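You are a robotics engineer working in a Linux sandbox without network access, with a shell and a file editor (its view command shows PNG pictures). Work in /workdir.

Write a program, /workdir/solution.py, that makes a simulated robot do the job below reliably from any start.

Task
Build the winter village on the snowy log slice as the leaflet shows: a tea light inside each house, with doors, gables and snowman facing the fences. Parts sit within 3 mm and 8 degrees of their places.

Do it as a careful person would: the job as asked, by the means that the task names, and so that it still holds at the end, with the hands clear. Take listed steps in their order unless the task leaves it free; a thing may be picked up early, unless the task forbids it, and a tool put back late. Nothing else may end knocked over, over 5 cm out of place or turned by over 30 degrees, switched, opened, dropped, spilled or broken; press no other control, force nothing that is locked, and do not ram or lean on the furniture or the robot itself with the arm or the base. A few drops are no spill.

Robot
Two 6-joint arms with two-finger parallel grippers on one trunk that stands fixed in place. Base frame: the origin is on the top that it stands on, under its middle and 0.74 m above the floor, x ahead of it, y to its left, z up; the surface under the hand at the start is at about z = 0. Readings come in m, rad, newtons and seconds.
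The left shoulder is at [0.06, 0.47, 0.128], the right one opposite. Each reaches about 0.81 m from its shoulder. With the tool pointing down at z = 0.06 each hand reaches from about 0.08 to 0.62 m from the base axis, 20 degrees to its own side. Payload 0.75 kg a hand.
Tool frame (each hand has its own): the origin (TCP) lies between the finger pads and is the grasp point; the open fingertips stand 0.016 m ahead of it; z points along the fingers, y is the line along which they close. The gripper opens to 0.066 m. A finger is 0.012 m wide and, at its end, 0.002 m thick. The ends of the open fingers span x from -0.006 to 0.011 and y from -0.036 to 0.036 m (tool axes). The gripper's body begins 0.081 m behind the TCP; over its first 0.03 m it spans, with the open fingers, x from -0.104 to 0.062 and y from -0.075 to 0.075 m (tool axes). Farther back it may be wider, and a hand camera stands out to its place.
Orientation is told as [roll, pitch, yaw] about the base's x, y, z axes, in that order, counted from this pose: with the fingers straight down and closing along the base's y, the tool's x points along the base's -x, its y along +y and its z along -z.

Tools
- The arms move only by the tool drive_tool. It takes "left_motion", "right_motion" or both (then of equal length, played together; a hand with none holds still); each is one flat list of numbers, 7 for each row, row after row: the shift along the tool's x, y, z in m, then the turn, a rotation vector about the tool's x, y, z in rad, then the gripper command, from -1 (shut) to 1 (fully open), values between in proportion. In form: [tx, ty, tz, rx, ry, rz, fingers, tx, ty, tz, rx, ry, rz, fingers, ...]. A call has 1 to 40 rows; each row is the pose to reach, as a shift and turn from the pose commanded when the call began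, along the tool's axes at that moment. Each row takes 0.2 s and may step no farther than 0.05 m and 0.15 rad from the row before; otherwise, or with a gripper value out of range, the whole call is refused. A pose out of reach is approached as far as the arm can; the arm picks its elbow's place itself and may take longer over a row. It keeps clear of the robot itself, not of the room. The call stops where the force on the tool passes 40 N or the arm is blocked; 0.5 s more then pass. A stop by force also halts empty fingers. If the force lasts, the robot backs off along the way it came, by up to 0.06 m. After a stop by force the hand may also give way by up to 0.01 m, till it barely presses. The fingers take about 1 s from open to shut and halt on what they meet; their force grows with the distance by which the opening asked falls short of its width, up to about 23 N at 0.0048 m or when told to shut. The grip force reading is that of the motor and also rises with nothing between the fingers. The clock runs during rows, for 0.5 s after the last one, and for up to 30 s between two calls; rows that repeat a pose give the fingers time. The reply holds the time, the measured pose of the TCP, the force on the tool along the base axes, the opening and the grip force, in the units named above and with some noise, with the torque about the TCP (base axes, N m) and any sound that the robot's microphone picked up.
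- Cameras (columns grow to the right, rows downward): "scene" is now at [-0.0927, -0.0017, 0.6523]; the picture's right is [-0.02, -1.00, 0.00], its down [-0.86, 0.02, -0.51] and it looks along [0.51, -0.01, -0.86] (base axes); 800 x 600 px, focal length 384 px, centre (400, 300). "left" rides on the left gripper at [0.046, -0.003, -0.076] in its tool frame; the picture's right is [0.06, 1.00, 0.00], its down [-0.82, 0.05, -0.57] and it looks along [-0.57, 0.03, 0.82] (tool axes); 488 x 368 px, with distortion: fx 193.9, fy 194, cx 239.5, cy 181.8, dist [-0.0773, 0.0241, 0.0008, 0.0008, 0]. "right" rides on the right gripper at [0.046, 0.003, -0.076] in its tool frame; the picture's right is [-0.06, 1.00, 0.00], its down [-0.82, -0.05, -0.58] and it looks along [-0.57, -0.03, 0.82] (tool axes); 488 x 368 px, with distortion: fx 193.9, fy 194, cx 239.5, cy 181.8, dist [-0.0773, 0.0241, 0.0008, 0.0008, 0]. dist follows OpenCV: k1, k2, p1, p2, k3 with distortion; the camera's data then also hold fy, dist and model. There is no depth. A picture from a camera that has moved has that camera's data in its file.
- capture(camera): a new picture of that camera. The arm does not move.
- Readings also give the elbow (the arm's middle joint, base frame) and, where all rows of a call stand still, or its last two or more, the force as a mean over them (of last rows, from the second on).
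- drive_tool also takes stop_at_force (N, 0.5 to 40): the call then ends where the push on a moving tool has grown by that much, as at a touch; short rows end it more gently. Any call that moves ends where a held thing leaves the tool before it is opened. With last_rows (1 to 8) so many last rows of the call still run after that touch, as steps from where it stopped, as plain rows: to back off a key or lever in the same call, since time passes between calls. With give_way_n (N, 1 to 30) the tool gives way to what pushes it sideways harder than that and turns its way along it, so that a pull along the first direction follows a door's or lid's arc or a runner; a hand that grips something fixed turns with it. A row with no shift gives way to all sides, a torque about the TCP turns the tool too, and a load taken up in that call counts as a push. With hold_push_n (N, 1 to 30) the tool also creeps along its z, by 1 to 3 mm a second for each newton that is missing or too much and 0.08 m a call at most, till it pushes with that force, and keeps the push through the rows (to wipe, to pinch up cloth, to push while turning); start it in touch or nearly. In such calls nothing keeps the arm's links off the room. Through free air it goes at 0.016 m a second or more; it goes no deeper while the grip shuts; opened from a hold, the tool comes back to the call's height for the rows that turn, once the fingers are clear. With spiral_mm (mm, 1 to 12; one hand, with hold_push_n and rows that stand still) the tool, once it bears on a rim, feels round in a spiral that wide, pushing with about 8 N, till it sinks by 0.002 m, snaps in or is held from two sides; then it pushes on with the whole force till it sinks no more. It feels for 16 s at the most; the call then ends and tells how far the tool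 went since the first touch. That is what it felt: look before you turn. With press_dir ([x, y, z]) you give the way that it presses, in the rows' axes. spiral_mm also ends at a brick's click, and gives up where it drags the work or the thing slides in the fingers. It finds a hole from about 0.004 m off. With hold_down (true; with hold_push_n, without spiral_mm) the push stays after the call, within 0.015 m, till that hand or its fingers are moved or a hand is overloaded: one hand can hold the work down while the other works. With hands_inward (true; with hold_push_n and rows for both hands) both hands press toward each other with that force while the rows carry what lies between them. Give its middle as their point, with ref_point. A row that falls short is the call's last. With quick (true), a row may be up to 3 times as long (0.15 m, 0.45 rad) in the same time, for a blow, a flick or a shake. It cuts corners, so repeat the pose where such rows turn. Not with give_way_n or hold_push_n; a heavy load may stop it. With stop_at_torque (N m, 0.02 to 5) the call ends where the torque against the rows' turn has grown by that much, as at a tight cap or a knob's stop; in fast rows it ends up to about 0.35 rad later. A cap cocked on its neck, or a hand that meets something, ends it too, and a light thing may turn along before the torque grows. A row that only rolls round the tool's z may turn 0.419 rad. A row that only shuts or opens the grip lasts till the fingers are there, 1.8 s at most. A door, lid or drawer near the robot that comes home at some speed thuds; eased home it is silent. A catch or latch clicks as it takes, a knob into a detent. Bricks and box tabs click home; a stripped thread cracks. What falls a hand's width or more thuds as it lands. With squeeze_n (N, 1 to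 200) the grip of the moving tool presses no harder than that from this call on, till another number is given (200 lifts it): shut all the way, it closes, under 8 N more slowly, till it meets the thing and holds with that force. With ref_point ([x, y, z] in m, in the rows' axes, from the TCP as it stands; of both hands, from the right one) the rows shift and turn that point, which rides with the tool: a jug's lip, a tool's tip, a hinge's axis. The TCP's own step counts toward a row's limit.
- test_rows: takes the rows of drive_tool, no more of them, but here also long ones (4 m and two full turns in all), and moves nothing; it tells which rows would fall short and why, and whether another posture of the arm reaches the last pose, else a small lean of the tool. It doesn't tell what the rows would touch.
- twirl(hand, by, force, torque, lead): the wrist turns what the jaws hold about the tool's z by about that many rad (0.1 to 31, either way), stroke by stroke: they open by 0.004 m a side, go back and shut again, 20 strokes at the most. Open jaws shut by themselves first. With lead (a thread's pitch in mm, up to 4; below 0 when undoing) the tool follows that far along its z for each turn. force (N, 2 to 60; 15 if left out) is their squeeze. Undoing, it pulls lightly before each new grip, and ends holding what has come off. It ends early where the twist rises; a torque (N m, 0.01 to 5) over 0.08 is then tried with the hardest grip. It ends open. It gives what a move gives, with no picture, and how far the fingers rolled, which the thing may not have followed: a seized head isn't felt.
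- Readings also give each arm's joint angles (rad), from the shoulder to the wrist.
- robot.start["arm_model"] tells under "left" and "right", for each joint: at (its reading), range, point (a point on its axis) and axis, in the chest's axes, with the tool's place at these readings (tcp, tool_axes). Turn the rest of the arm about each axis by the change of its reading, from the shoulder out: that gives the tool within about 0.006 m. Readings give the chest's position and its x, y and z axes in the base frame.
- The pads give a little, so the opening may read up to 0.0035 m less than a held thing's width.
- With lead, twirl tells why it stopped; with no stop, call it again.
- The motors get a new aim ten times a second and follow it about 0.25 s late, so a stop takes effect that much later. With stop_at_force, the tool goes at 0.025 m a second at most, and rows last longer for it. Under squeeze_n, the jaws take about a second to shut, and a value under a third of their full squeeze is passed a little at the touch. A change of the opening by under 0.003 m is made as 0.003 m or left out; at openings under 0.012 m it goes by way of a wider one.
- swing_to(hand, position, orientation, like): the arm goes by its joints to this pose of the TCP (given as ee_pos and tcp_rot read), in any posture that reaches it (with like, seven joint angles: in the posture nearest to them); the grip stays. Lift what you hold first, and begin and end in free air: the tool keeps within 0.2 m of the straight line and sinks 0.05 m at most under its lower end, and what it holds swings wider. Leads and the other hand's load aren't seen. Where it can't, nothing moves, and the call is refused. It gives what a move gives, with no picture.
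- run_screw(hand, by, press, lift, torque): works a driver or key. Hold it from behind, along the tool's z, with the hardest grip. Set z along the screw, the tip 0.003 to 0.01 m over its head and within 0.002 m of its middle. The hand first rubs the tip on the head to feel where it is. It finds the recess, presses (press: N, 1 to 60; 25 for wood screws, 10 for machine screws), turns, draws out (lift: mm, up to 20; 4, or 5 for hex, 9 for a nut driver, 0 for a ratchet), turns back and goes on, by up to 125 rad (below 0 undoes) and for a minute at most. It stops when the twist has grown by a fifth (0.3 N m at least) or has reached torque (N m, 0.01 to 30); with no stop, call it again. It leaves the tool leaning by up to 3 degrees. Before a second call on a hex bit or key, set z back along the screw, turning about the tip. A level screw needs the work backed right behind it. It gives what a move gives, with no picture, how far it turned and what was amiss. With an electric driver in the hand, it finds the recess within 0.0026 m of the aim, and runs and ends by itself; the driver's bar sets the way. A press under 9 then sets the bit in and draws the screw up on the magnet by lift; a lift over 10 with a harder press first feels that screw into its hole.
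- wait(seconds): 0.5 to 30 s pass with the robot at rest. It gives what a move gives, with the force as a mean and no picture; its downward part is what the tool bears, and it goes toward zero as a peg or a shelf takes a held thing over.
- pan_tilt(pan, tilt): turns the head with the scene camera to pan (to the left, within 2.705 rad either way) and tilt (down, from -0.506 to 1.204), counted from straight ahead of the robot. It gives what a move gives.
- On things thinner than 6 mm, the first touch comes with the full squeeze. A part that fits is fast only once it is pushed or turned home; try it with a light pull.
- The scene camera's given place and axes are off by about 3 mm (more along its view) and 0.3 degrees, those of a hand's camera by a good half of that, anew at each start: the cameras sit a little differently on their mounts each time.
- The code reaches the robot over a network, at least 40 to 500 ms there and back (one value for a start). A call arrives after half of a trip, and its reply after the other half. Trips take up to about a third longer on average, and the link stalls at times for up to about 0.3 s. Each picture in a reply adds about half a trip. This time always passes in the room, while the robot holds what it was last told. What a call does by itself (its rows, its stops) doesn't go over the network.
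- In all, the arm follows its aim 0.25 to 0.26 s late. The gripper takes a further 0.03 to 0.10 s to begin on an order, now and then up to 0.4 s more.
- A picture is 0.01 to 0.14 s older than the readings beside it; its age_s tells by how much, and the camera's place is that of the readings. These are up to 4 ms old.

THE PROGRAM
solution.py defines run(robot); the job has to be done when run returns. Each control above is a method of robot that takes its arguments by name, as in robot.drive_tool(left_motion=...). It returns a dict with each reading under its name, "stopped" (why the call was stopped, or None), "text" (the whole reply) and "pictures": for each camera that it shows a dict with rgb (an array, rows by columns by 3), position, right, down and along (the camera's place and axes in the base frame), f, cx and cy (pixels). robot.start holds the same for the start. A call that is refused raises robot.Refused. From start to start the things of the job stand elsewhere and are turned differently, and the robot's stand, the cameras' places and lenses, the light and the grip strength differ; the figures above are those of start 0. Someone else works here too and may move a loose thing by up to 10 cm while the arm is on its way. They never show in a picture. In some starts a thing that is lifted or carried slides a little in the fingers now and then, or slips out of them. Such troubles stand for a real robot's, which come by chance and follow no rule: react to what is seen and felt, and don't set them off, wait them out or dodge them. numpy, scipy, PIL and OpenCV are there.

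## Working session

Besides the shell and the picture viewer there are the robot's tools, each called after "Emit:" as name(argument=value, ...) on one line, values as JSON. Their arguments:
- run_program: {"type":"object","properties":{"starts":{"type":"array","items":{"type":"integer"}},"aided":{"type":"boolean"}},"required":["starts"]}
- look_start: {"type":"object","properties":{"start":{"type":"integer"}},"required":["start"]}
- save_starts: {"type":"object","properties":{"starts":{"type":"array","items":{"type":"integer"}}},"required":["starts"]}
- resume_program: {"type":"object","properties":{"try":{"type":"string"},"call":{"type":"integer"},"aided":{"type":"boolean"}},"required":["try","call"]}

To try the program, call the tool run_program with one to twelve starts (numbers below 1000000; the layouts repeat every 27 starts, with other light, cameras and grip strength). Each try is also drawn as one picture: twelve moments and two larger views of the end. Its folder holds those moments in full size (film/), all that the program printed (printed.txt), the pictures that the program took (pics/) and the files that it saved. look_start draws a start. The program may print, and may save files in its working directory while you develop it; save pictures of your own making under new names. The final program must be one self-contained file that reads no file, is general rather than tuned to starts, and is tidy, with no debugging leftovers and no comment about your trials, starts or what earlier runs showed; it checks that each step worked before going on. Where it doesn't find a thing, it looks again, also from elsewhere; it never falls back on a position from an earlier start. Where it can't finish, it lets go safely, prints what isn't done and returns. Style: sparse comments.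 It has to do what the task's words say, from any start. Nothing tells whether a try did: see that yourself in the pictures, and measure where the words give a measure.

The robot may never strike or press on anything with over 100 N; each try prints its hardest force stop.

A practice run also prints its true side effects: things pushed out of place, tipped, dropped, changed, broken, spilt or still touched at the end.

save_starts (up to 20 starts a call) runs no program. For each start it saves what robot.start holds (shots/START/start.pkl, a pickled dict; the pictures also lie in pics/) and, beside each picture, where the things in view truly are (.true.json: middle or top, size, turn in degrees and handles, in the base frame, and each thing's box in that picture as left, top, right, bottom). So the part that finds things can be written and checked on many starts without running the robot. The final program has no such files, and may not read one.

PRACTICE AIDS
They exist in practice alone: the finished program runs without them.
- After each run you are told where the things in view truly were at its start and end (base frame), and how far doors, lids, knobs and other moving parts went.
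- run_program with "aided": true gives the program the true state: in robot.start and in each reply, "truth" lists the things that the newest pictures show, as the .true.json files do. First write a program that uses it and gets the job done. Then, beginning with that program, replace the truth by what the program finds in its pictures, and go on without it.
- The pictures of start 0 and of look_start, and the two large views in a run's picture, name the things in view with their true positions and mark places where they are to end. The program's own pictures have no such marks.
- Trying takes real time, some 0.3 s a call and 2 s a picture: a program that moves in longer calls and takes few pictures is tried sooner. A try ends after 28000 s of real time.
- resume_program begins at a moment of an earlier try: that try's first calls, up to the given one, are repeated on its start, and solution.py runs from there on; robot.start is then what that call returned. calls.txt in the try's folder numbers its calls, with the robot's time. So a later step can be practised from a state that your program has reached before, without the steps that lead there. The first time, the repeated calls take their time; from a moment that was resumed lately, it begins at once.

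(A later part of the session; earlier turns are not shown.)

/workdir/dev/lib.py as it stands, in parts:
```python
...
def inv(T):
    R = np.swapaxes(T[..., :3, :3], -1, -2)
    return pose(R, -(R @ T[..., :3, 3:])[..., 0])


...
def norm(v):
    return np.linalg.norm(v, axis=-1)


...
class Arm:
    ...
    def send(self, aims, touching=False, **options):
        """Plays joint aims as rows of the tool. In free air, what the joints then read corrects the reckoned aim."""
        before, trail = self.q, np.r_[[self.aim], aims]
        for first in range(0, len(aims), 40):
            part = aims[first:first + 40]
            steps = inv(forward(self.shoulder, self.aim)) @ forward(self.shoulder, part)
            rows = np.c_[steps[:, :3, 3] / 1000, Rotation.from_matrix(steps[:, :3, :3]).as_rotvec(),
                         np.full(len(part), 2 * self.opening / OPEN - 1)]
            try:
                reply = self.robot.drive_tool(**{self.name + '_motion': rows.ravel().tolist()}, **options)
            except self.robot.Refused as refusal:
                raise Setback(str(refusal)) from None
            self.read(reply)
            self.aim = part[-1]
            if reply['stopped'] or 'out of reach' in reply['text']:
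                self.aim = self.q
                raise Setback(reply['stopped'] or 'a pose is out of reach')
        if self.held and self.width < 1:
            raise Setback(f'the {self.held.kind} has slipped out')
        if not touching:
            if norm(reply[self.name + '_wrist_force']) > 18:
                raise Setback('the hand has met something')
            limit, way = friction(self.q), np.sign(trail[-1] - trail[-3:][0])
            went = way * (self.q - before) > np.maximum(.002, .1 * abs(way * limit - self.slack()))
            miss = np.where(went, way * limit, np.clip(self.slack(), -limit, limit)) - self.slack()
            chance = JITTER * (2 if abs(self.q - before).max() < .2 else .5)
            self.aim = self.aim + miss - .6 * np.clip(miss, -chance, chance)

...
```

View /tmp/m_a.png

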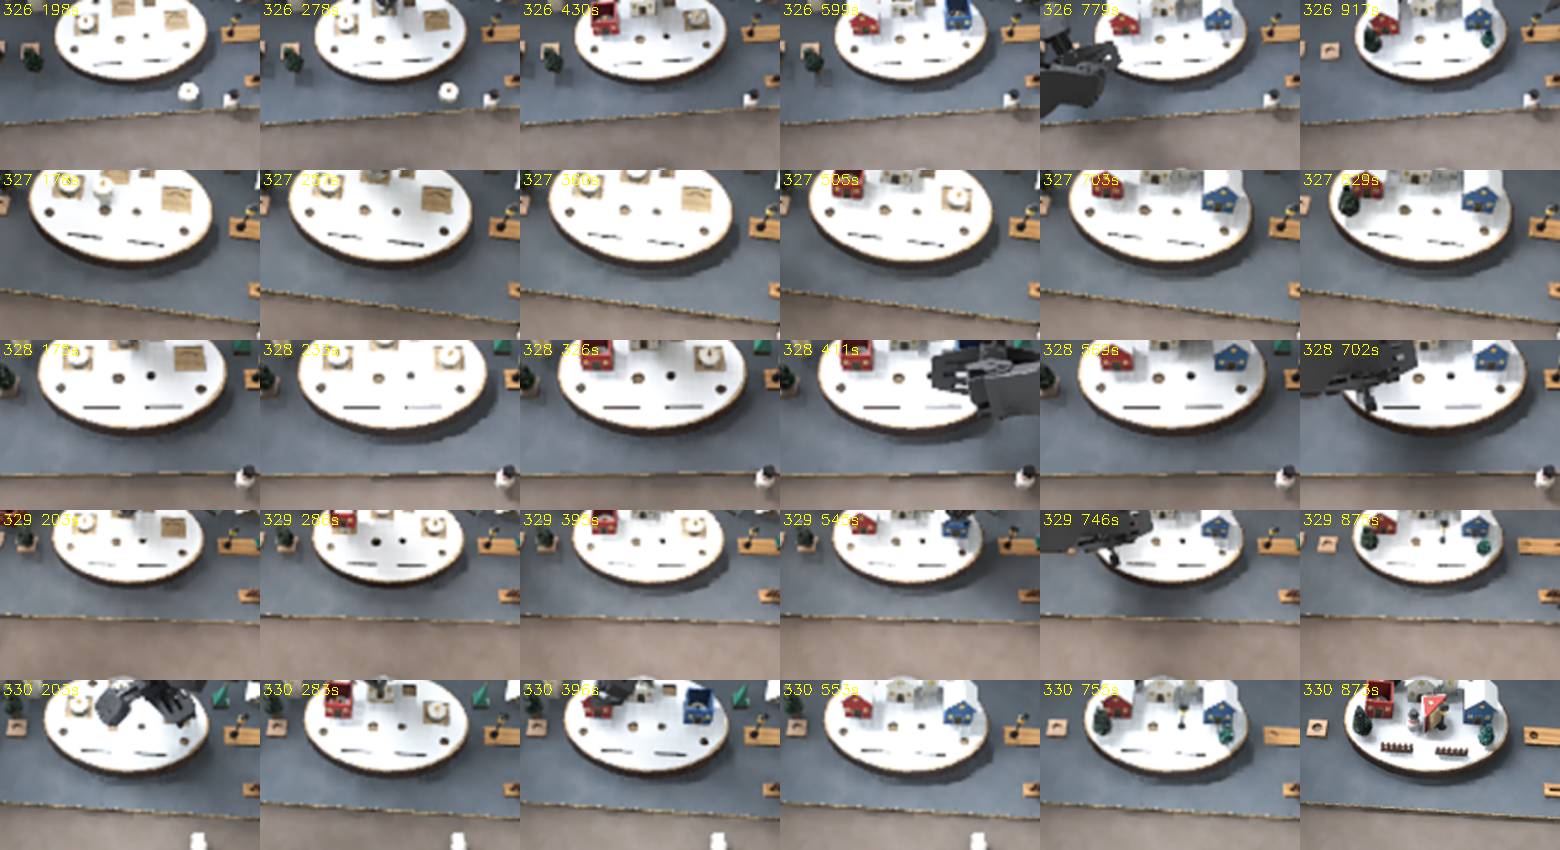

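View /tmp/m_b.png

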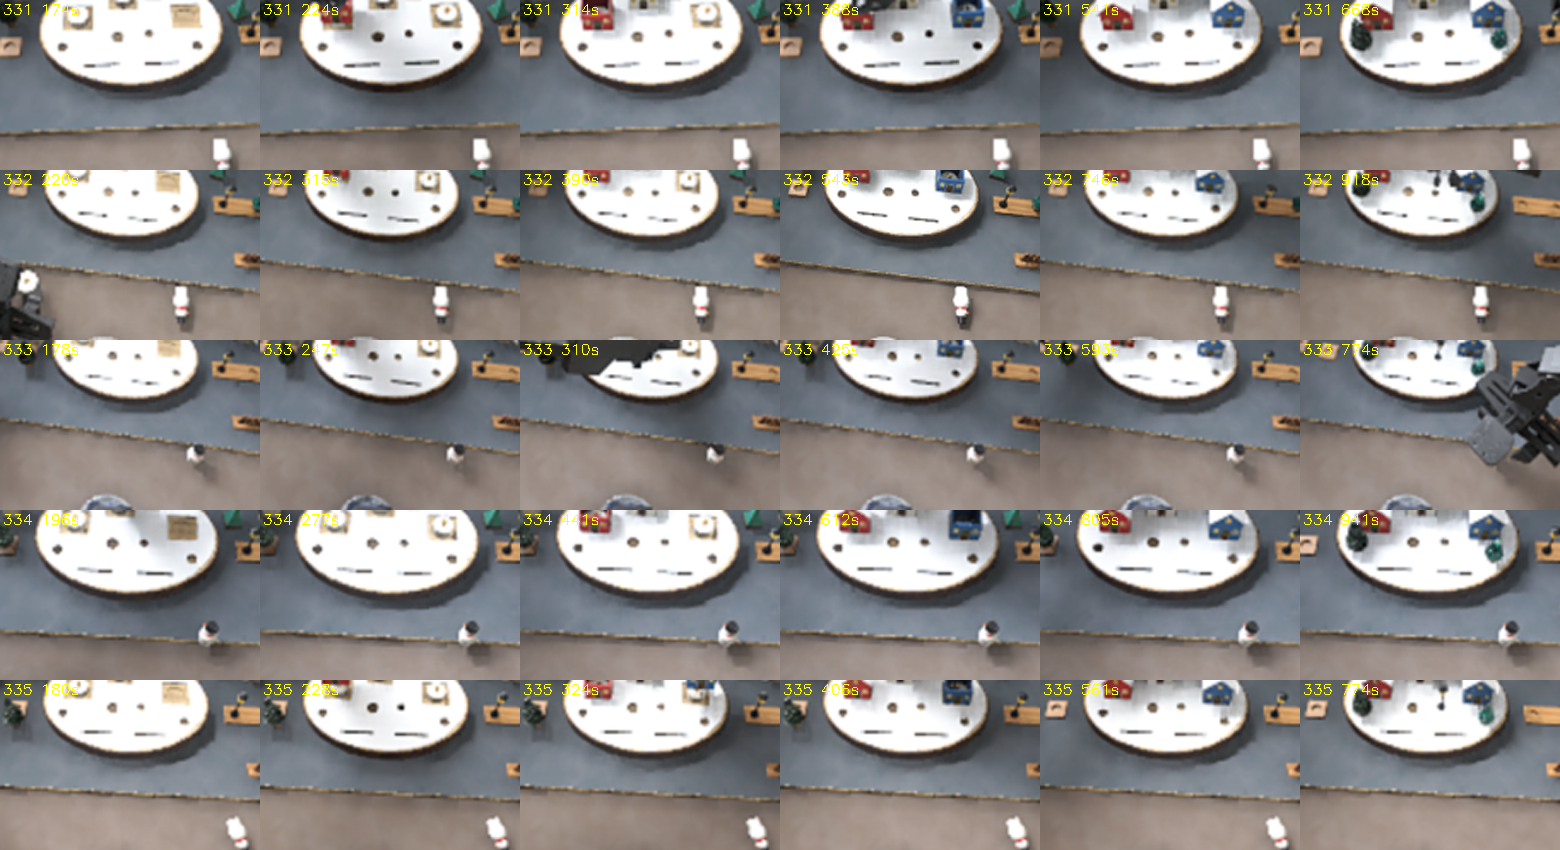

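View /workdir/runs/039_start330/film.png

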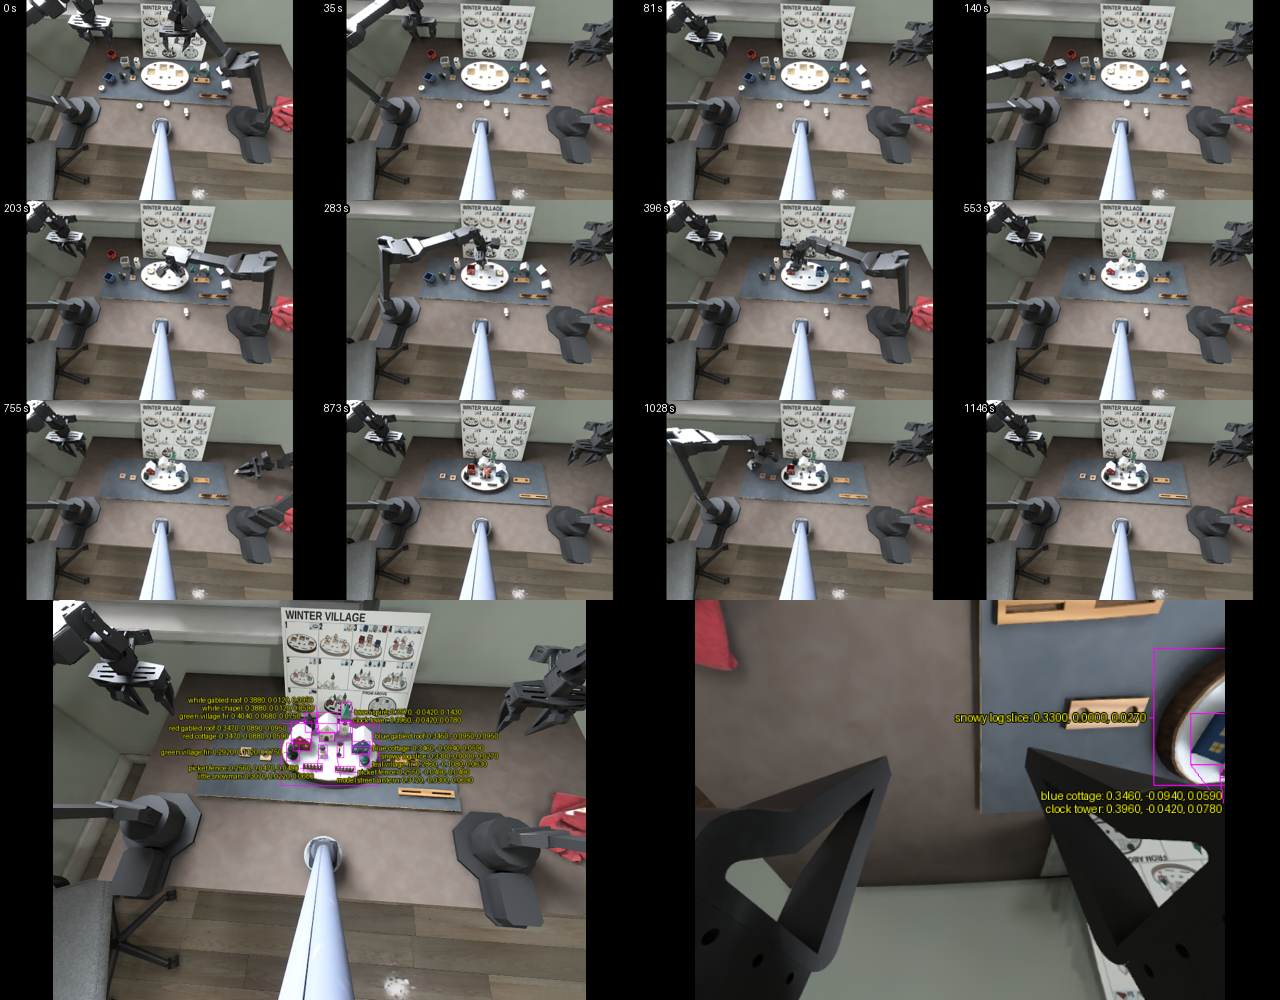

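```bash
cd /workdir && for s in $(seq 326 335); do echo -n "$s: "; ls runs/039_start$s/pics | grep "scene.png" | tr '\n' ' '; echo; done; cat src/g_scene.py
```

```text
326: 000_scene.png 004_scene.png 086_scene.png 662_scene.png 
327: 000_scene.png 004_scene.png 096_scene.png 173_scene.png 701_scene.png 
328: 000_scene.png 004_scene.png 613_scene.png 
329: 000_scene.png 004_scene.png 664_scene.png 
330: 000_scene.png 004_scene.png 673_scene.png 797_scene.png 
331: 000_scene.png 003_scene.png 614_scene.png 
332: 000_scene.png 004_scene.png 337_scene.png 701_scene.png 
333: 000_scene.png 004_scene.png 674_scene.png 
334: 000_scene.png 004_scene.png 647_scene.png 
335: 000_scene.png 004_scene.png 699_scene.png 
# ---------------------------------------------------------------- what is known of the table

CLOSE, SIGHTING, CAMERA_ERROR = (4, 2.5, 1.3, .8), spread(1.5, 1.5, .7, .2, .2, .5), spread(9, 9, 9, 1, 1, 1)

# The leaflet's steps: the part, its recess, the step that it stands on, and the heights of the rim and of its seat.
STEPS = (
    *[('tea light', colour, None, -6, -10) for colour in ('red', 'white', 'blue')],
    *[(colour + ' house', colour, None, 0, -6) for colour in ('red', 'white', 'blue')],
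    *[(colour + ' roof', colour, 3 + i, 46, 39.8) for i, colour in enumerate(('red', 'white', 'blue'))],
    ('tower', 'tower', None, 0, -10), ('spire', 'tower', 9, 90.5, 83),
    ('green fir', 'back', None, 0, -10), ('green fir', 'left', None, 0, -10), ('teal fir', 'right', None, 0, -10),
    ('lamp', 'lamp', None, 0, -10), ('snowman', 'snowman', None, 0, -10),
    ('fence', 'left slot', None, 0, -10), ('fence', 'right slot', None, 0, -10),
)


def levelled(T):
    return shift([*T[:2, 3], BOARD_HEIGHT + SLICE_HEIGHT]) @ turn(Z, yaw_of(T))


class Scene:
    """The poses of the slice and of the parts, and which steps are built."""

    def __init__(self):
        self.village = BOARD_POSE @ shift([-2, 0, BOARD_HEIGHT + SLICE_HEIGHT])
        self.board, self.leaflet = BOARD_POSE, LEAFLET_POSE
        self.ground = Relief.of_room(self.board, self.village, self.leaflet)
        self.parts, self.built, self.clutter = [], {}, np.zeros((0, 3))

    def slice(self):
        return [(HOLES, self.village), (SLICE, self.village)]

    def fixtures(self):
        return self.slice() + [(BOARD_MESH, self.board), (TABLE_MESH, BOARD_POSE), (LEAFLET, self.leaflet)]

    def loose(self):
        return [p for p in self.parts if p not in self.built.values()]

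    def missing(self):
        return list((Counter(step[0] for step in STEPS) - Counter(p.kind for p in self.parts)).elements())

    def heaps(self):
        """The middles of the densest patches of clutter."""
        crowd, heaps = cKDTree(self.clutter).query_ball_point(self.clutter, 16, return_length=True), []
        while len(heaps) < 4 and crowd.max(initial=0) > 9:
            heaps.append(self.clutter[crowd.argmax()])
            crowd *= norm(self.clutter - heaps[-1]) > 90
        return heaps

    def bodies(self, *without):
        return ([p.body for p in self.parts if p not in without]
                + [(SLICE, self.village), (BOARD_MESH, self.board), (LEAFLET, self.leaflet)])

    def relief(self, without=None):
        return self.ground.including([p.body for p in self.parts if p is not without and p.in_hand is None])

    def seat(self, index):
        """The pose in which a step's part is to end, and how far below the rim that is."""
        _, recess, under, rim, seat = STEPS[index]
        base = self.village @ shift([*RECESSES[recess][0], 0]) if under is None else self.built[under].T
        return base @ shift(seat * Z), rim - seat

    def ready(self, index):
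        """Whether all that belongs under or inside a step's part is in place."""
        return all(i in self.built for i in range(index) if STEPS[i][1] == STEPS[index][1])

    def in_the_way(self, index):
        """Loose parts that lie where a step's part is to go; those of its own kind only if there are no others."""
        kind, seat = STEPS[index][0], inv(self.seat(index)[0])
        low, high = MESHES[kind].corners.min(0), MESHES[kind].corners.max(0)
        inside = [((P > low) & (P < high)).all(1).any() for P in (apply(seat @ p.T, p.mesh.skin) for p in self.loose())]
        parts = list(itertools.compress(self.loose(), inside))
        return [p for p in parts if p.kind != kind] or parts

    def seats(self, index, part):
        return self.seat(index)[0] @ turn(Z, np.arange(part.symmetry) * 2 * np.pi / part.symmetry)

    def forget(self, part):
        self.parts.remove(part)
        self.built = {i: p for i, p in self.built.items() if p is not part}
        self.built = {i: p for i, p in self.built.items() if STEPS[i][2] is None or STEPS[i][2] in self.built}

    def move_village(self, T):
        for part in self.built.values():
            part.T = rigid(T @ inv(self.village) @ part.T)
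        self.village = rigid(T)

    def straighten(self):
        """Takes back the tilt and height that a camera's errors have lent the slice."""
        self.move_village(levelled(self.village))

    def fit_village(self, views, sigma, widths=CLOSE):
        """Fits the slice and what is built on it to the views. Returns the share of edges that they confirm."""
        def joined():
            return self.slice() + [p.body for p in self.built.values()]

        self.straighten()
        others = [p.body for p in self.loose()]
        self.move_village(refine(joined(), views, sigma, self.village, others, widths)[0] @ self.village)
        return np.divide(*agreement(joined(), views, others))

    def find_village(self, views):
        """Looks for the slice where it was, and else all around."""
        before, sigma = levelled(self.village), spread(4, 4, .05, .02, .02, 3)
        tried = [(self.fit_village(views, sigma), self.village)]
        if tried[0][0] < .5:
            best = climb(lambda v: evidence(SLICE, before @ from_twist(v), views), spread(60, 60, 0, 0, 0, 20), 8)
            for change in RANDOM.standard_normal((12, 6)) * spread(3, 3, 0, 0, 0, 5):
                self.move_village(before @ from_twist(best + change))
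                tried.append((self.fit_village(views, 2 * sigma, (7, *CLOSE)), self.village))
        share, T = max(tried, key=lambda t: t[0])
        note('find village', share, T)
        self.move_village(T if share > .35 else before)
        if share <= .35:
            raise Setback('the log slice is not to be seen')
        self.ground = Relief.of_room(self.board, self.village, self.leaflet)

    def find_board(self, view):
        """Finds the board with the slice on it. The first few mm that it seems off are put down to the camera."""
        given = view.T
        for doubt in range(1, 10):
            view.T = given
            self.find_leaflet(view)
            for scale in (doubt, 1):
                align_camera(view, self.fixtures(), scale * CAMERA_ERROR)
            if np.divide(*agreement(self.fixtures(), [view])) > .45:
                break
        else:
            raise Setback('the board with the log slice is not to be seen')
        off = twist(inv(self.board) @ given @ inv(view.T) @ self.board) * [1, 1, 0, 0, 0, 1]
        note('board', off, doubt)
        M = self.board @ from_twist(off - np.clip(off, -CAMERA_ERROR, CAMERA_ERROR)) @ inv(self.board)
        self.board, self.village, view.T = M @ self.board, M @ self.village, M @ view.T

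    def find_leaflet(self, view):
        """Its margins are brighter than the table beside them."""
        def brightness(y):
            margins = np.array([(0, side * y, height) for side in (-1, 1) for height in range(10, 100, 5)])
            at = view.index(view.pixels(apply(inv(view.T) @ places @ LEAFLET_LEAN, margins)))
            return np.log(view.grey[..., 1].ravel()[at] + 20).sum(1)

        places = LEAFLET_POSE @ shift(np.arange(-250, 251)[:, None] * Y)
        self.leaflet = places[sum(brightness(215 - d) - brightness(215 + d) for d in (3, 6, 9)).argmax()]

    def register(self, view):
        """Corrects a view's pose by the slice."""
        M = refine(self.slice(), [view], SIGHTING, self.village, [p.body for p in self.parts], CLOSE)[0]
        view.T = inv(M) @ view.T

    def refit(self, part, views, sigma, widths=CLOSE, start=None):
        """A part's pose as the views have it near the known one, the share of edges confirmed, and their length."""
        others, T = self.bodies(part), part.T if start is None else start
        T = refine([(part.mesh, T)], views, sigma, None, others, widths)[0] @ T
        if part.family == 'snowman' and part.oriented:
            T = refine([(part.mesh, T)], views, spread(.2, .2, .1, .1, .1, 8), T, others, CLOSE[1:])[0] @ T
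        found, due = agreement([(part.mesh, T)], views, others)
        return T, found / due, due

    def fit_hold(self, part, view, tool, expected=()):
        """Finds how a part sits in the fingers, where it may slide or swing. Returns the share of edges confirmed."""
        others, pads, taken = self.bodies(part), tool @ shift(PAD), tool @ part.holds[-1]
        least = .85 * agreement([(part.mesh, taken)], [view], others)[1]
        unchanged = any(view.resembles(last, apply(taken, part.mesh.solid)) for last in part.views)

        def fit(start, sigma, widths=CLOSE):
            T = refine([(part.mesh, start)], [view], sigma, pads, others, widths)[0] @ start
            found, due = agreement([(part.mesh, T)], [view], others)
            changes = np.array([twist(inv(pads) @ T @ inv(hold) @ shift(PAD)) for hold in part.holds])
            unlikely = norm(changes / spread(400, 50, 400, 200, 300, 200)) + (norm(changes[:, :3]) / 45) ** 2
            return found / max(due, least) - unlikely.min(), T

        foot = apply(inv(view.T), taken[None, :3, 3])
        hidden = cast(faces_before(view, others, foot), foot)[0][0] < 1
        share, part.T = fit(tool @ part.in_hand if hidden else taken, spread(.7, .5, .5, .7, .7, 1), CLOSE[1:])
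        starts = [*expected, *(tool @ hold for hold in part.holds[:-1])]
        starts += [backed(tool, -drop) @ part.holds[-1] for drop in (-6, -3, 3, 6) if not unchanged]
        fits = [fit(start, spread(1, .5, 1, .7, 1.5, 1), CLOSE[1:]) for start in starts]
        fits.append(fit(taken, spread(3, 1, 4, 3, 10, 3), (6, *CLOSE)))
        margin, enough = (.14, .3) if unchanged else (.07, .45)
        if not enough < max(share, *(f[0] for f in fits)) < share + margin:
            starts = likely_poses(part.mesh, taken, view, pads, spread(4, 1, 5, 4, 25, 5))
            swings = pads @ turn(Y, np.array([-20, -10, 10, 20]) * DEG) @ inv(pads) @ taken
            swings = *swings, *shift(2 * Z) @ swings
            fits += [fit(start, spread(3, 1, 3, 3, 8, 3)) for start in (*starts, *swings)]
        slid_share, slid = max(fits, key=lambda f: f[0])
        note('hold', part.kind, twist(inv(pads) @ part.T @ inv(taken) @ pads) / spread(1, 1, 1, 1, 1, 1), share, twist(inv(pads) @ slid @ inv(taken) @ pads) / spread(1, 1, 1, 1, 1, 1), slid_share, 'same' if unchanged else 'new', view, [(part.mesh, slid if slid_share > share + margin else part.T)], others)
        if slid_share > max(share + margin, .25):
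            share, part.T = slid_share, slid
            part.holds.append(rigid(inv(tool) @ slid))
            note('SLID')
        part.views = [view]
        return max(share, .3 * unchanged)

    def seated(self, index, part, views):
        """Corrects a part's pose and tells whether it is in this step's seat; a single view has to show it plainly."""
        free, share, _ = self.refit(part, views, spread(1, 1, 3, 2.5, 2.5, 3))
        seat = max(self.seats(index, part), key=lambda T: np.trace(inv(T) @ free))
        turned = yaw_of(inv(seat) @ free)
        part.T = seat @ turn(Z, turned if part.round or abs(turned) > 15 * DEG else 0)
        snug, snug_share, _ = self.refit(part, views, spread(.3, .3, .2, .3, .3, 1), CLOSE[1:])
        askew, single = tilt_of(inv(seat) @ free) > 4.5 * DEG and not part.round, len(views) == 1
        part.T = free if share > snug_share + (.03 if askew else .08) else snug
        off = offset(seat, part.T, part.mesh.centre)
        proud = offset(seat, free if single else part.T, part.mesh.centre)[2]
        note('SEATED', part.kind, offset(seat, free, part.mesh.centre) / spread(1, 1, 1, 1, 1, 1), share, offset(seat, snug, part.mesh.centre) / spread(1, 1, 1, 1, 1, 1), snug_share, views[-1], [part.body], self.bodies(part))
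        return (max(share, snug_share) > .38 * part.clarity + .1 * single and norm(off[:2]) < 3
                and proud < min(.55 * self.seat(index)[1] + .5, 3.7)
                and norm(off[3:5 + (part.symmetry < 24)]) < 4.5 * DEG)

    def find_missing(self, views, thorough):
        for kind, T in find(self.missing(), views, self.bodies(), self.ground, thorough):
            self.parts.append(Part(kind, T))
            note('found', kind, T)

    def find_in_seats(self, views):
        """A lost part may have dropped into its own place."""
        for index, (kind, *_) in enumerate(STEPS):
            if kind in self.missing() and index not in self.built and self.ready(index):
                part = Part(kind, self.seat(index)[0])
                part.T, share, due = self.refit(part, views, spread(2, 2, 3, 3, 3, 4))
                known = any(p.kind == kind and norm(p.centre - part.centre) < 20 for p in self.parts)
                note('in seat', kind, share, due, known)
                if share > .43 * part.clarity and due > 40 and not known:
                    self.parts.append(part)

    def find_on_slice(self, views):
        """Looks for a lost part on the snow and in the holes, by its colours and at last by its edges alone."""
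        upon = np.concatenate([np.zeros((0, 4, 3))] + [apply(p.T, p.mesh.quads) for p in self.parts])
        top, openings = apply(self.village, SLICE.quads[SLICE.material == SNOW]), apply(self.village, HOLES.quads)
        snow = {}
        for view in views:
            bare = ~view.cover(upon, 1)
            snow[view] = bare & view.cover(top) & ~view.cover(openings, 1)
            view.expect(snow[view], [WHITE, SNOW])
            view.expect(bare & view.cover(openings), [HOLE, WOOD, BARK])
        self.find_missing(views, thorough=True)
        for view in views:
            view.question(snow[view])
        self.find_missing(views, thorough=True)

    def update(self, views):
        """Keeps the parts that the views still show in their places, and searches for the others."""
        self.find_village(views)
        if self.parts:
            self.find_in_seats(views)
        housed = [part for index, part in self.built.items() if part.family == 'light' and index + 3 in self.built]
        for part in [p for p in self.parts if p.in_hand is None and p not in housed]:
            T, share, due = self.refit(part, views, spread(1, 1, .3, .3, .3, 2), (2, 1.3, .8))
            note('keep', part.kind, share, due)
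            if due > 20 and share < (.36 if part in self.loose() else .2) * part.clarity:
                self.forget(part)
            elif part in self.loose():
                part.T = T
        for index, part in list(self.built.items()):
            uppermost = not any(STEPS[i][1] == STEPS[index][1] for i in self.built if i > index)
            if uppermost and part.doubts < 2 and not self.seated(index, part, views):
                part.doubts += 1
                del self.built[index]
        for view in views:
            view.reset()
            for body in self.slice()[:1] + self.bodies():
                view.explain(*body)
            table = view.cover(apply(BOARD_POSE, TABLE_MESH.quads))
            leaflet = view.cover(apply(self.leaflet, LEAFLET.quads), 3)
            drab = view.colours[[RED, BLUE, YELLOW, WOOD, RUST, GREEN]].max(0) < 255
            view.known[(~table | view.cover(ARM_BASES.quads)).ravel() | leaflet.ravel() & drab] = 255
        self.find_missing(views, thorough=False)
        if self.missing():
            self.find_on_slice(views)
        self.clutter = occupied(views, table_spots(self.ground, 6))
        note('clutter', len(self.clutter))
        for part in self.parts:
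            part.views = [v for v in views if v.shows(part.centre[None])[0] and part.in_hand is None]
```

```bash
cd /workdir && awk '$2>750 && $2<880' runs/039_start330/calls.txt | tr '\n' ';' | sed 's/ s / /g; s/drive_tool/D/g; s/capture/C/g'; echo; ls runs/039_start330/pics | grep png | awk -F_ '$1>560 && $1<680' | tr '\n' ' '
cat > /tmp/mont2.py <<'E'
import glob, cv2, numpy as np, sys, os
d,lo,hi,out=sys.argv[1],int(sys.argv[2]),int(sys.argv[3]),sys.argv[4]
n=int(sys.argv[5]) if len(sys.argv)>5 else 5
fs=[f for f in sorted(glob.glob(d+'/pics/*.png')) if lo<=int(os.path.basename(f).split('_')[0])<=hi]
w=1600//n; h=w*3//4
ims=[]
for f in fs:
    im=cv2.resize(cv2.imread(f),(w,h),interpolation=cv2.INTER_AREA); cv2.putText(im,os.path.basename(f)[:-4],(2,14),0,.5,(0,255,255),1); ims.append(im)
while len(ims)%n: ims.append(ims[0]*0)
cv2.imwrite(out,np.vstack([np.hstack(ims[i:i+n]) for i in range(0,len(ims),n)]))
print(len(fs))
E
python /tmp/mont2.py runs/039_start330 570 673 /tmp/m_c.png 6
```

```text
524 751.2 D;525 751.3 C;526 752.7 D;527 753.8 D;528 754.9 D;529 755.7 D;530 756.6 D;531 758.4 D;532 759.7 D;533 759.7 C;534 759.9 C;535 763.2 D;536 763.3 C;537 766.4 D;538 766.5 C;539 768.1 D;540 768.8 D;541 768.9 C;542 770.5 D;543 771.3 D;544 773.6 D;545 775.4 D;546 775.4 C;547 781.8 D;548 781.9 C;549 783.4 D;550 784.4 D;551 785.1 D;552 785.1 C;553 786.1 D;554 787.2 D;555 788.4 D;556 791.3 D;557 792.0 D;558 792.8 D;559 792.8 C;560 794.0 D;561 795.7 D;562 797.0 D;563 797.1 C;564 799.6 D;565 799.7 C;566 804.4 D;567 804.4 C;568 806.0 D;569 806.0 C;570 807.4 D;571 808.1 D;572 809.1 D;573 810.7 D;574 812.3 D;575 812.3 C;576 817.0 D;577 817.0 C;578 818.5 D;579 819.3 D;580 820.2 D;581 820.3 C;582 821.2 D;583 822.4 D;584 823.5 D;585 826.5 D;586 827.2 D;587 828.0 D;588 828.1 C;589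 829.6 D;590 831.5 D;591 832.8 D;592 832.9 C;593 837.4 D;594 837.5 C;595 839.0 D;596 840.0 D;597 840.7 D;598 840.8 C;599 842.5 D;600 843.3 D;601 844.8 D;602 846.6 D;603 846.6 C;604 850.1 D;605 850.2 C;606 851.7 D;607 852.4 D;608 852.5 C;609 853.4 D;610 854.5 D;611 855.5 D;612 856.6 D;613 859.5 D;614 860.7 D;615 861.8 D;616 862.6 D;617 862.6 C;618 863.8 D;619 865.5 D;620 866.8 D;621 866.9 C;622 871.1 D;623 872.5 D;624 872.5 C;625 878.2 D;626 878.2 C;
562_right.png 564_right.png 569_right.png 571_right.png 580_right.png 581_right.png 583_right.png 585_right.png 588_right.png 593_right.png 595_right.png 599_right.png 606_right.png 611_right.png 613_right.png 615_right.png 617_right.png 623_right.png 625_right.png 629_right.png 636_right.png 640_right.png 642_right.png 647_right.png 652_right.png 654_right.png 657_right.png 666_right.png 670_right.png 673_scene.png 675_left.png 677_left.png 679_left.png 27
```

View /tmp/m_c.png

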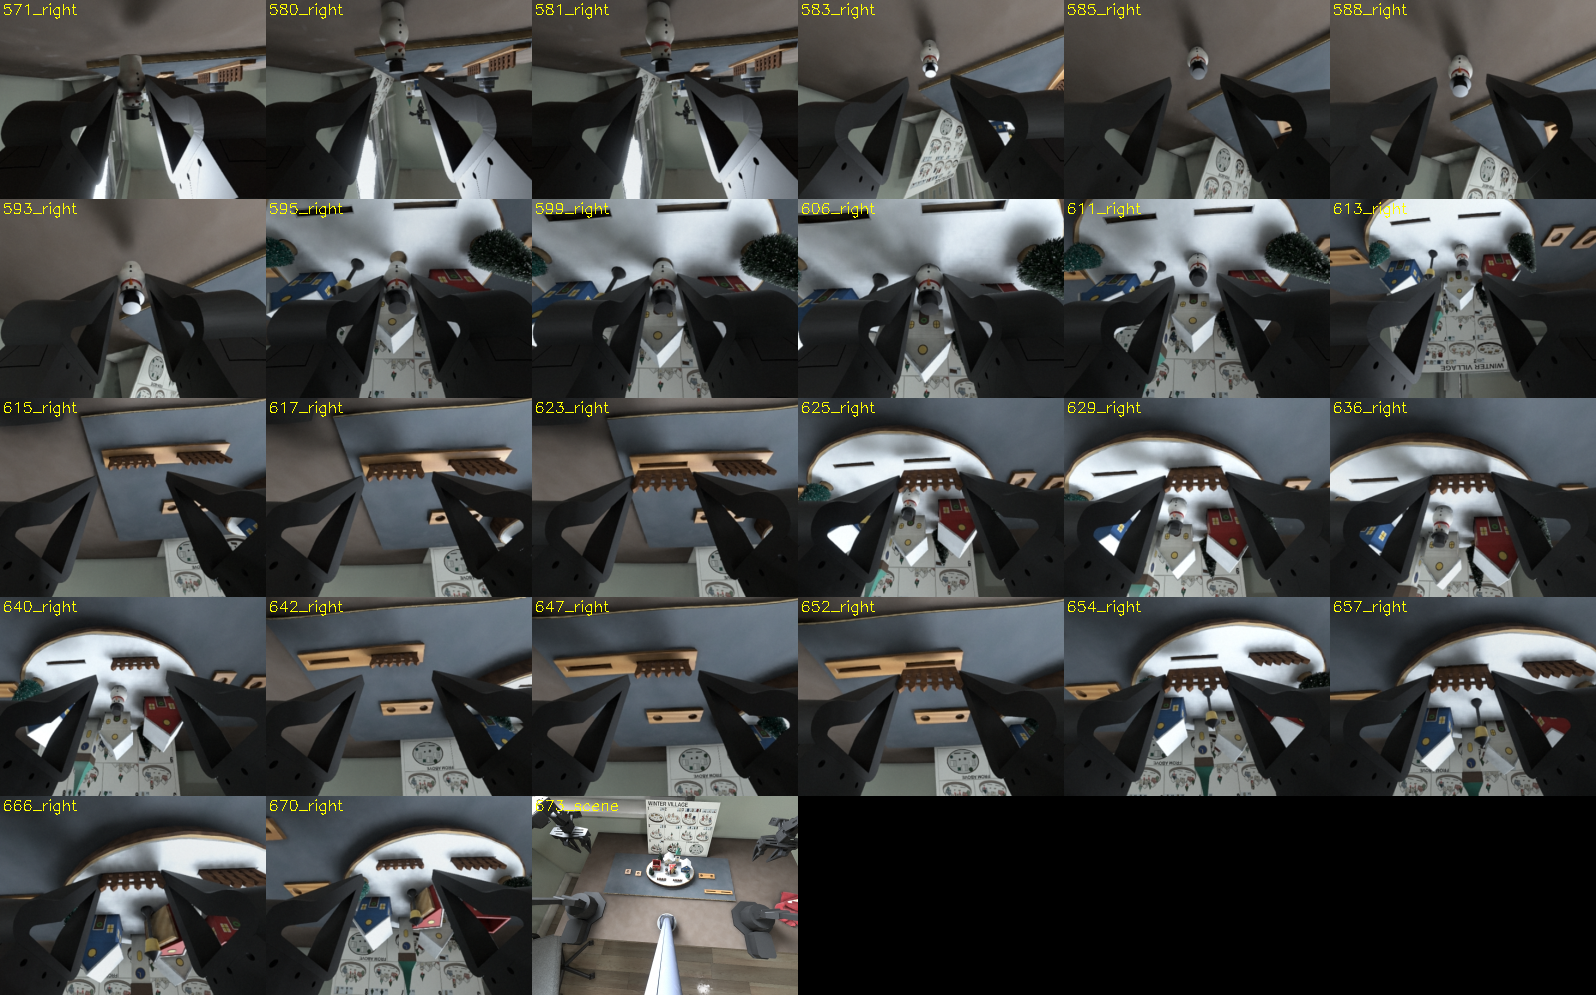

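```bash
cd /workdir && cat > /tmp/h.py <<'E'
import json, numpy as np, cv2
np.set_printoptions(precision=1,suppress=True)
d='runs/039_start330/pics/'
Rc=np.array([[-0.06,1,0],[-0.82,-0.05,-0.58],[-0.57,-0.03,0.82]]).T; pc=np.array([46,3,-76.])
for n in ('636','640','654','657','666','670'):
    c=json.load(open(d+n+'_right.json'))
    R=np.array([c['right'],c['down'],c['along']]).T@np.linalg.inv(Rc); p=np.array(c['position'])*1e3-R@pc
    g=np.mgrid[-104:63:8,-75:76:10,-111:-80:10].reshape(3,-1).T@R.T+p
    lo,hi=np.array([348-26,88-28,82]),np.array([348+26,88+28,110])
    dist=np.linalg.norm(np.maximum(0,np.maximum(lo-g,g-hi)),axis=1)
    print(n,'tcp',p,'z',R[:,2]*100,'x',R[:,0]*100,'body-to-roof',dist.min().round(1),'lowest',g[:,2].min().round(1))
cv2.imwrite('/tmp/m_d.png',np.hstack([cv2.resize(cv2.imread(d+n+'_right.png'),None,fx=1.6,fy=1.6,interpolation=cv2.INTER_CUBIC)[::-1,::-1] for n in ('657','666')]))
E
python /tmp/h.py; sed -n '/def lower/,/^    def [a-z]*(/p' src/d_arm.py
```

```text
636 tcp [255.5  51.3  65.1] z [ 12.    0.5 -98.8] x [-99.3  -0.8 -11.2] body-to-roof 43.6 lowest 138.3
640 tcp [254.7  47.8 107.1] z [ 11.8   0.1 -98.9] x [-99.3  -1.7 -11.1] body-to-roof 85.3 lowest 180.7
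654 tcp [259.7 -44.5  98.5] z [ 13.    2.8 -98.7] x [-99.2   0.3 -12.2] body-to-roof 85.5 lowest 169.2
657 tcp [255.7 -45.9  79.4] z [ 13.4   2.3 -98.6] x [-99.1   1.2 -12.6] body-to-roof 69.4 lowest 150.1
666 tcp [254.3 -45.7  65.4] z [ 13.1   1.  -98.7] x [-99.2   0.3 -12.4] body-to-roof 55.9 lowest 137.4
670 tcp [249.  -47.4 107.5] z [ 12.5  -1.3 -98.8] x [-99.3   0.3 -11.7] body-to-roof 91.8 lowest 180.4
    def lower(self, foot, height, depth, force, shakes=()):
        """Lowers a point of the tool to a height and on till it bears with this force, shaking it where it bears early.
        The shoulder alone closes the gap; farther down the wrist keeps the way straight."""
        J = self.jacobian(foot)[:3]
        drop, sink = SHOULDER / -J[2, 1], np.linalg.lstsq(J * (SHOULDER + WRIST_PITCH), -Z, rcond=None)[0]
        reached = height - point(self.tool(), foot)[2]
        rim = self.aim - self.slack() + friction(self.q) * SHOULDER - reached * drop
        lead = np.sign(sink) * friction(self.q) * WRIST_PITCH
        give = (J[2, 1] / 500) ** 2
        step = np.clip(force * give, 1.5, 4)
        asked, stuck, shakes = max(reached, 0) + .5, False, list(shakes)
        for _ in range(18):
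            asked += 0 if stuck else step
            aim = rim + (asked * sink + lead if reached > 2.5 else asked * drop)
            rows = (aim + shakes.pop(0) * SHAKE if stuck
                    else np.linspace(self.aim, aim, 2 + int(max(asked - reached, 0) / 5))[1:])
            self.send(np.r_[rows, [aim]], touching=True)
            before, reached = reached, height - point(self.tool(), foot)[2]
            stuck = self.push > force * (1 if reached - before < step / 2 else 1.6) or asked - reached > 3 + 2 * step
            note('lower', len(rows), asked, reached, self.push, stuck, point(self.tool(), foot)[:2])
            if reached > depth + 1.5 or stuck and (reached > max(depth - 2, 4.5) or not shakes):
                break
        self.send((self.aim - self.slack())[None], touching=True)
        if self.push > 3:
            self.send((self.aim - .8 * (self.push - 1) * give * drop)[None], touching=True)

    def grip(self, opening, **options):
```

View /tmp/m_d.png

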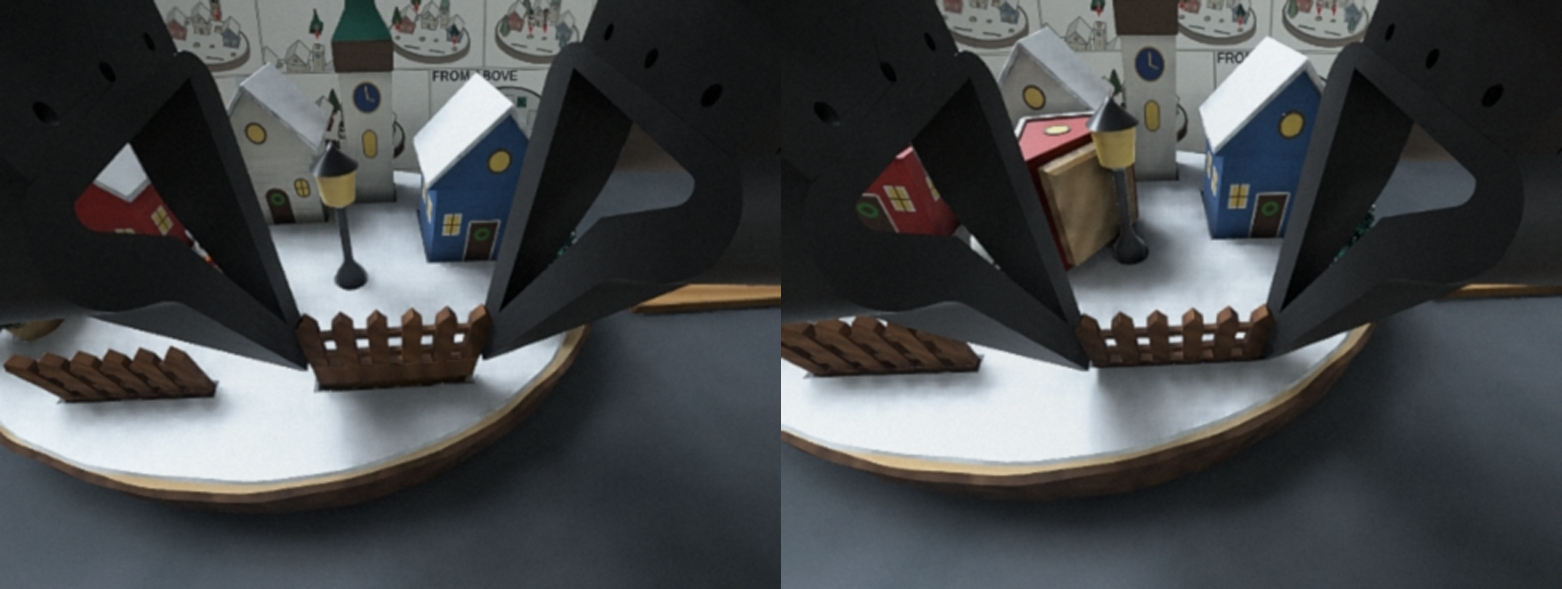

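```bash
cd /workdir && cat > /tmp/mont.py <<'E'
import glob, cv2, numpy as np, json, os
rows=[]
for s in range(326,336):
    d=f'runs/039_start{s}'
    c=json.load(open(d+'/pics/000_scene.json'))
    p=np.array([.34,0,.06])-np.array(c['position'])
    fs=sorted(glob.glob(d+'/film/*.png'))
    ref=cv2.imread(sorted(glob.glob(d+'/pics/00[1-9]_scene.png'))[0])
    u=int(c['cx']+c['f']*(p@c['right'])/(p@c['along'])); v=int(c['cy']+c['f']*(p@c['down'])/(p@c['along']))
    row=[]
    for f in fs[4:8]+fs[11:]:
        im=cv2.imread(f)
        H,W=im.shape[:2]; k=H/600; x,y=int(W/2+(u-400)*k),int(v*k); w,h=int(80*k),int(50*k)
        cr=cv2.resize(im[y-h:y+h,x-w:x+w],(320,200),interpolation=cv2.INTER_CUBIC)
        cv2.putText(cr,f'{s} '+os.path.basename(f)[3:-4],(2,194),0,.5,(0,255,255),1)
        row.append(cr)
    rows.append(np.hstack(row))
print(im.shape)
cv2.imwrite('/tmp/m_a.png',np.vstack(rows[:5])); cv2.imwrite('/tmp/m_b.png',np.vstack(rows[5:]))
E
python /tmp/mont.py; python /tmp/mont2.py runs/039_start332 322 340 /tmp/m_e1.png 6;  python /tmp/mont2.py runs/039_start327 82 100 /tmp/m_e2.png 6; python -c "
import cv2,numpy as np
cv2.imwrite('/tmp/m_e.png',np.vstack([cv2.imread('/tmp/m_e1.png'),cv2.imread('/tmp/m_e2.png')]))"
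```

```text
(400, 640, 3)
6
5
```

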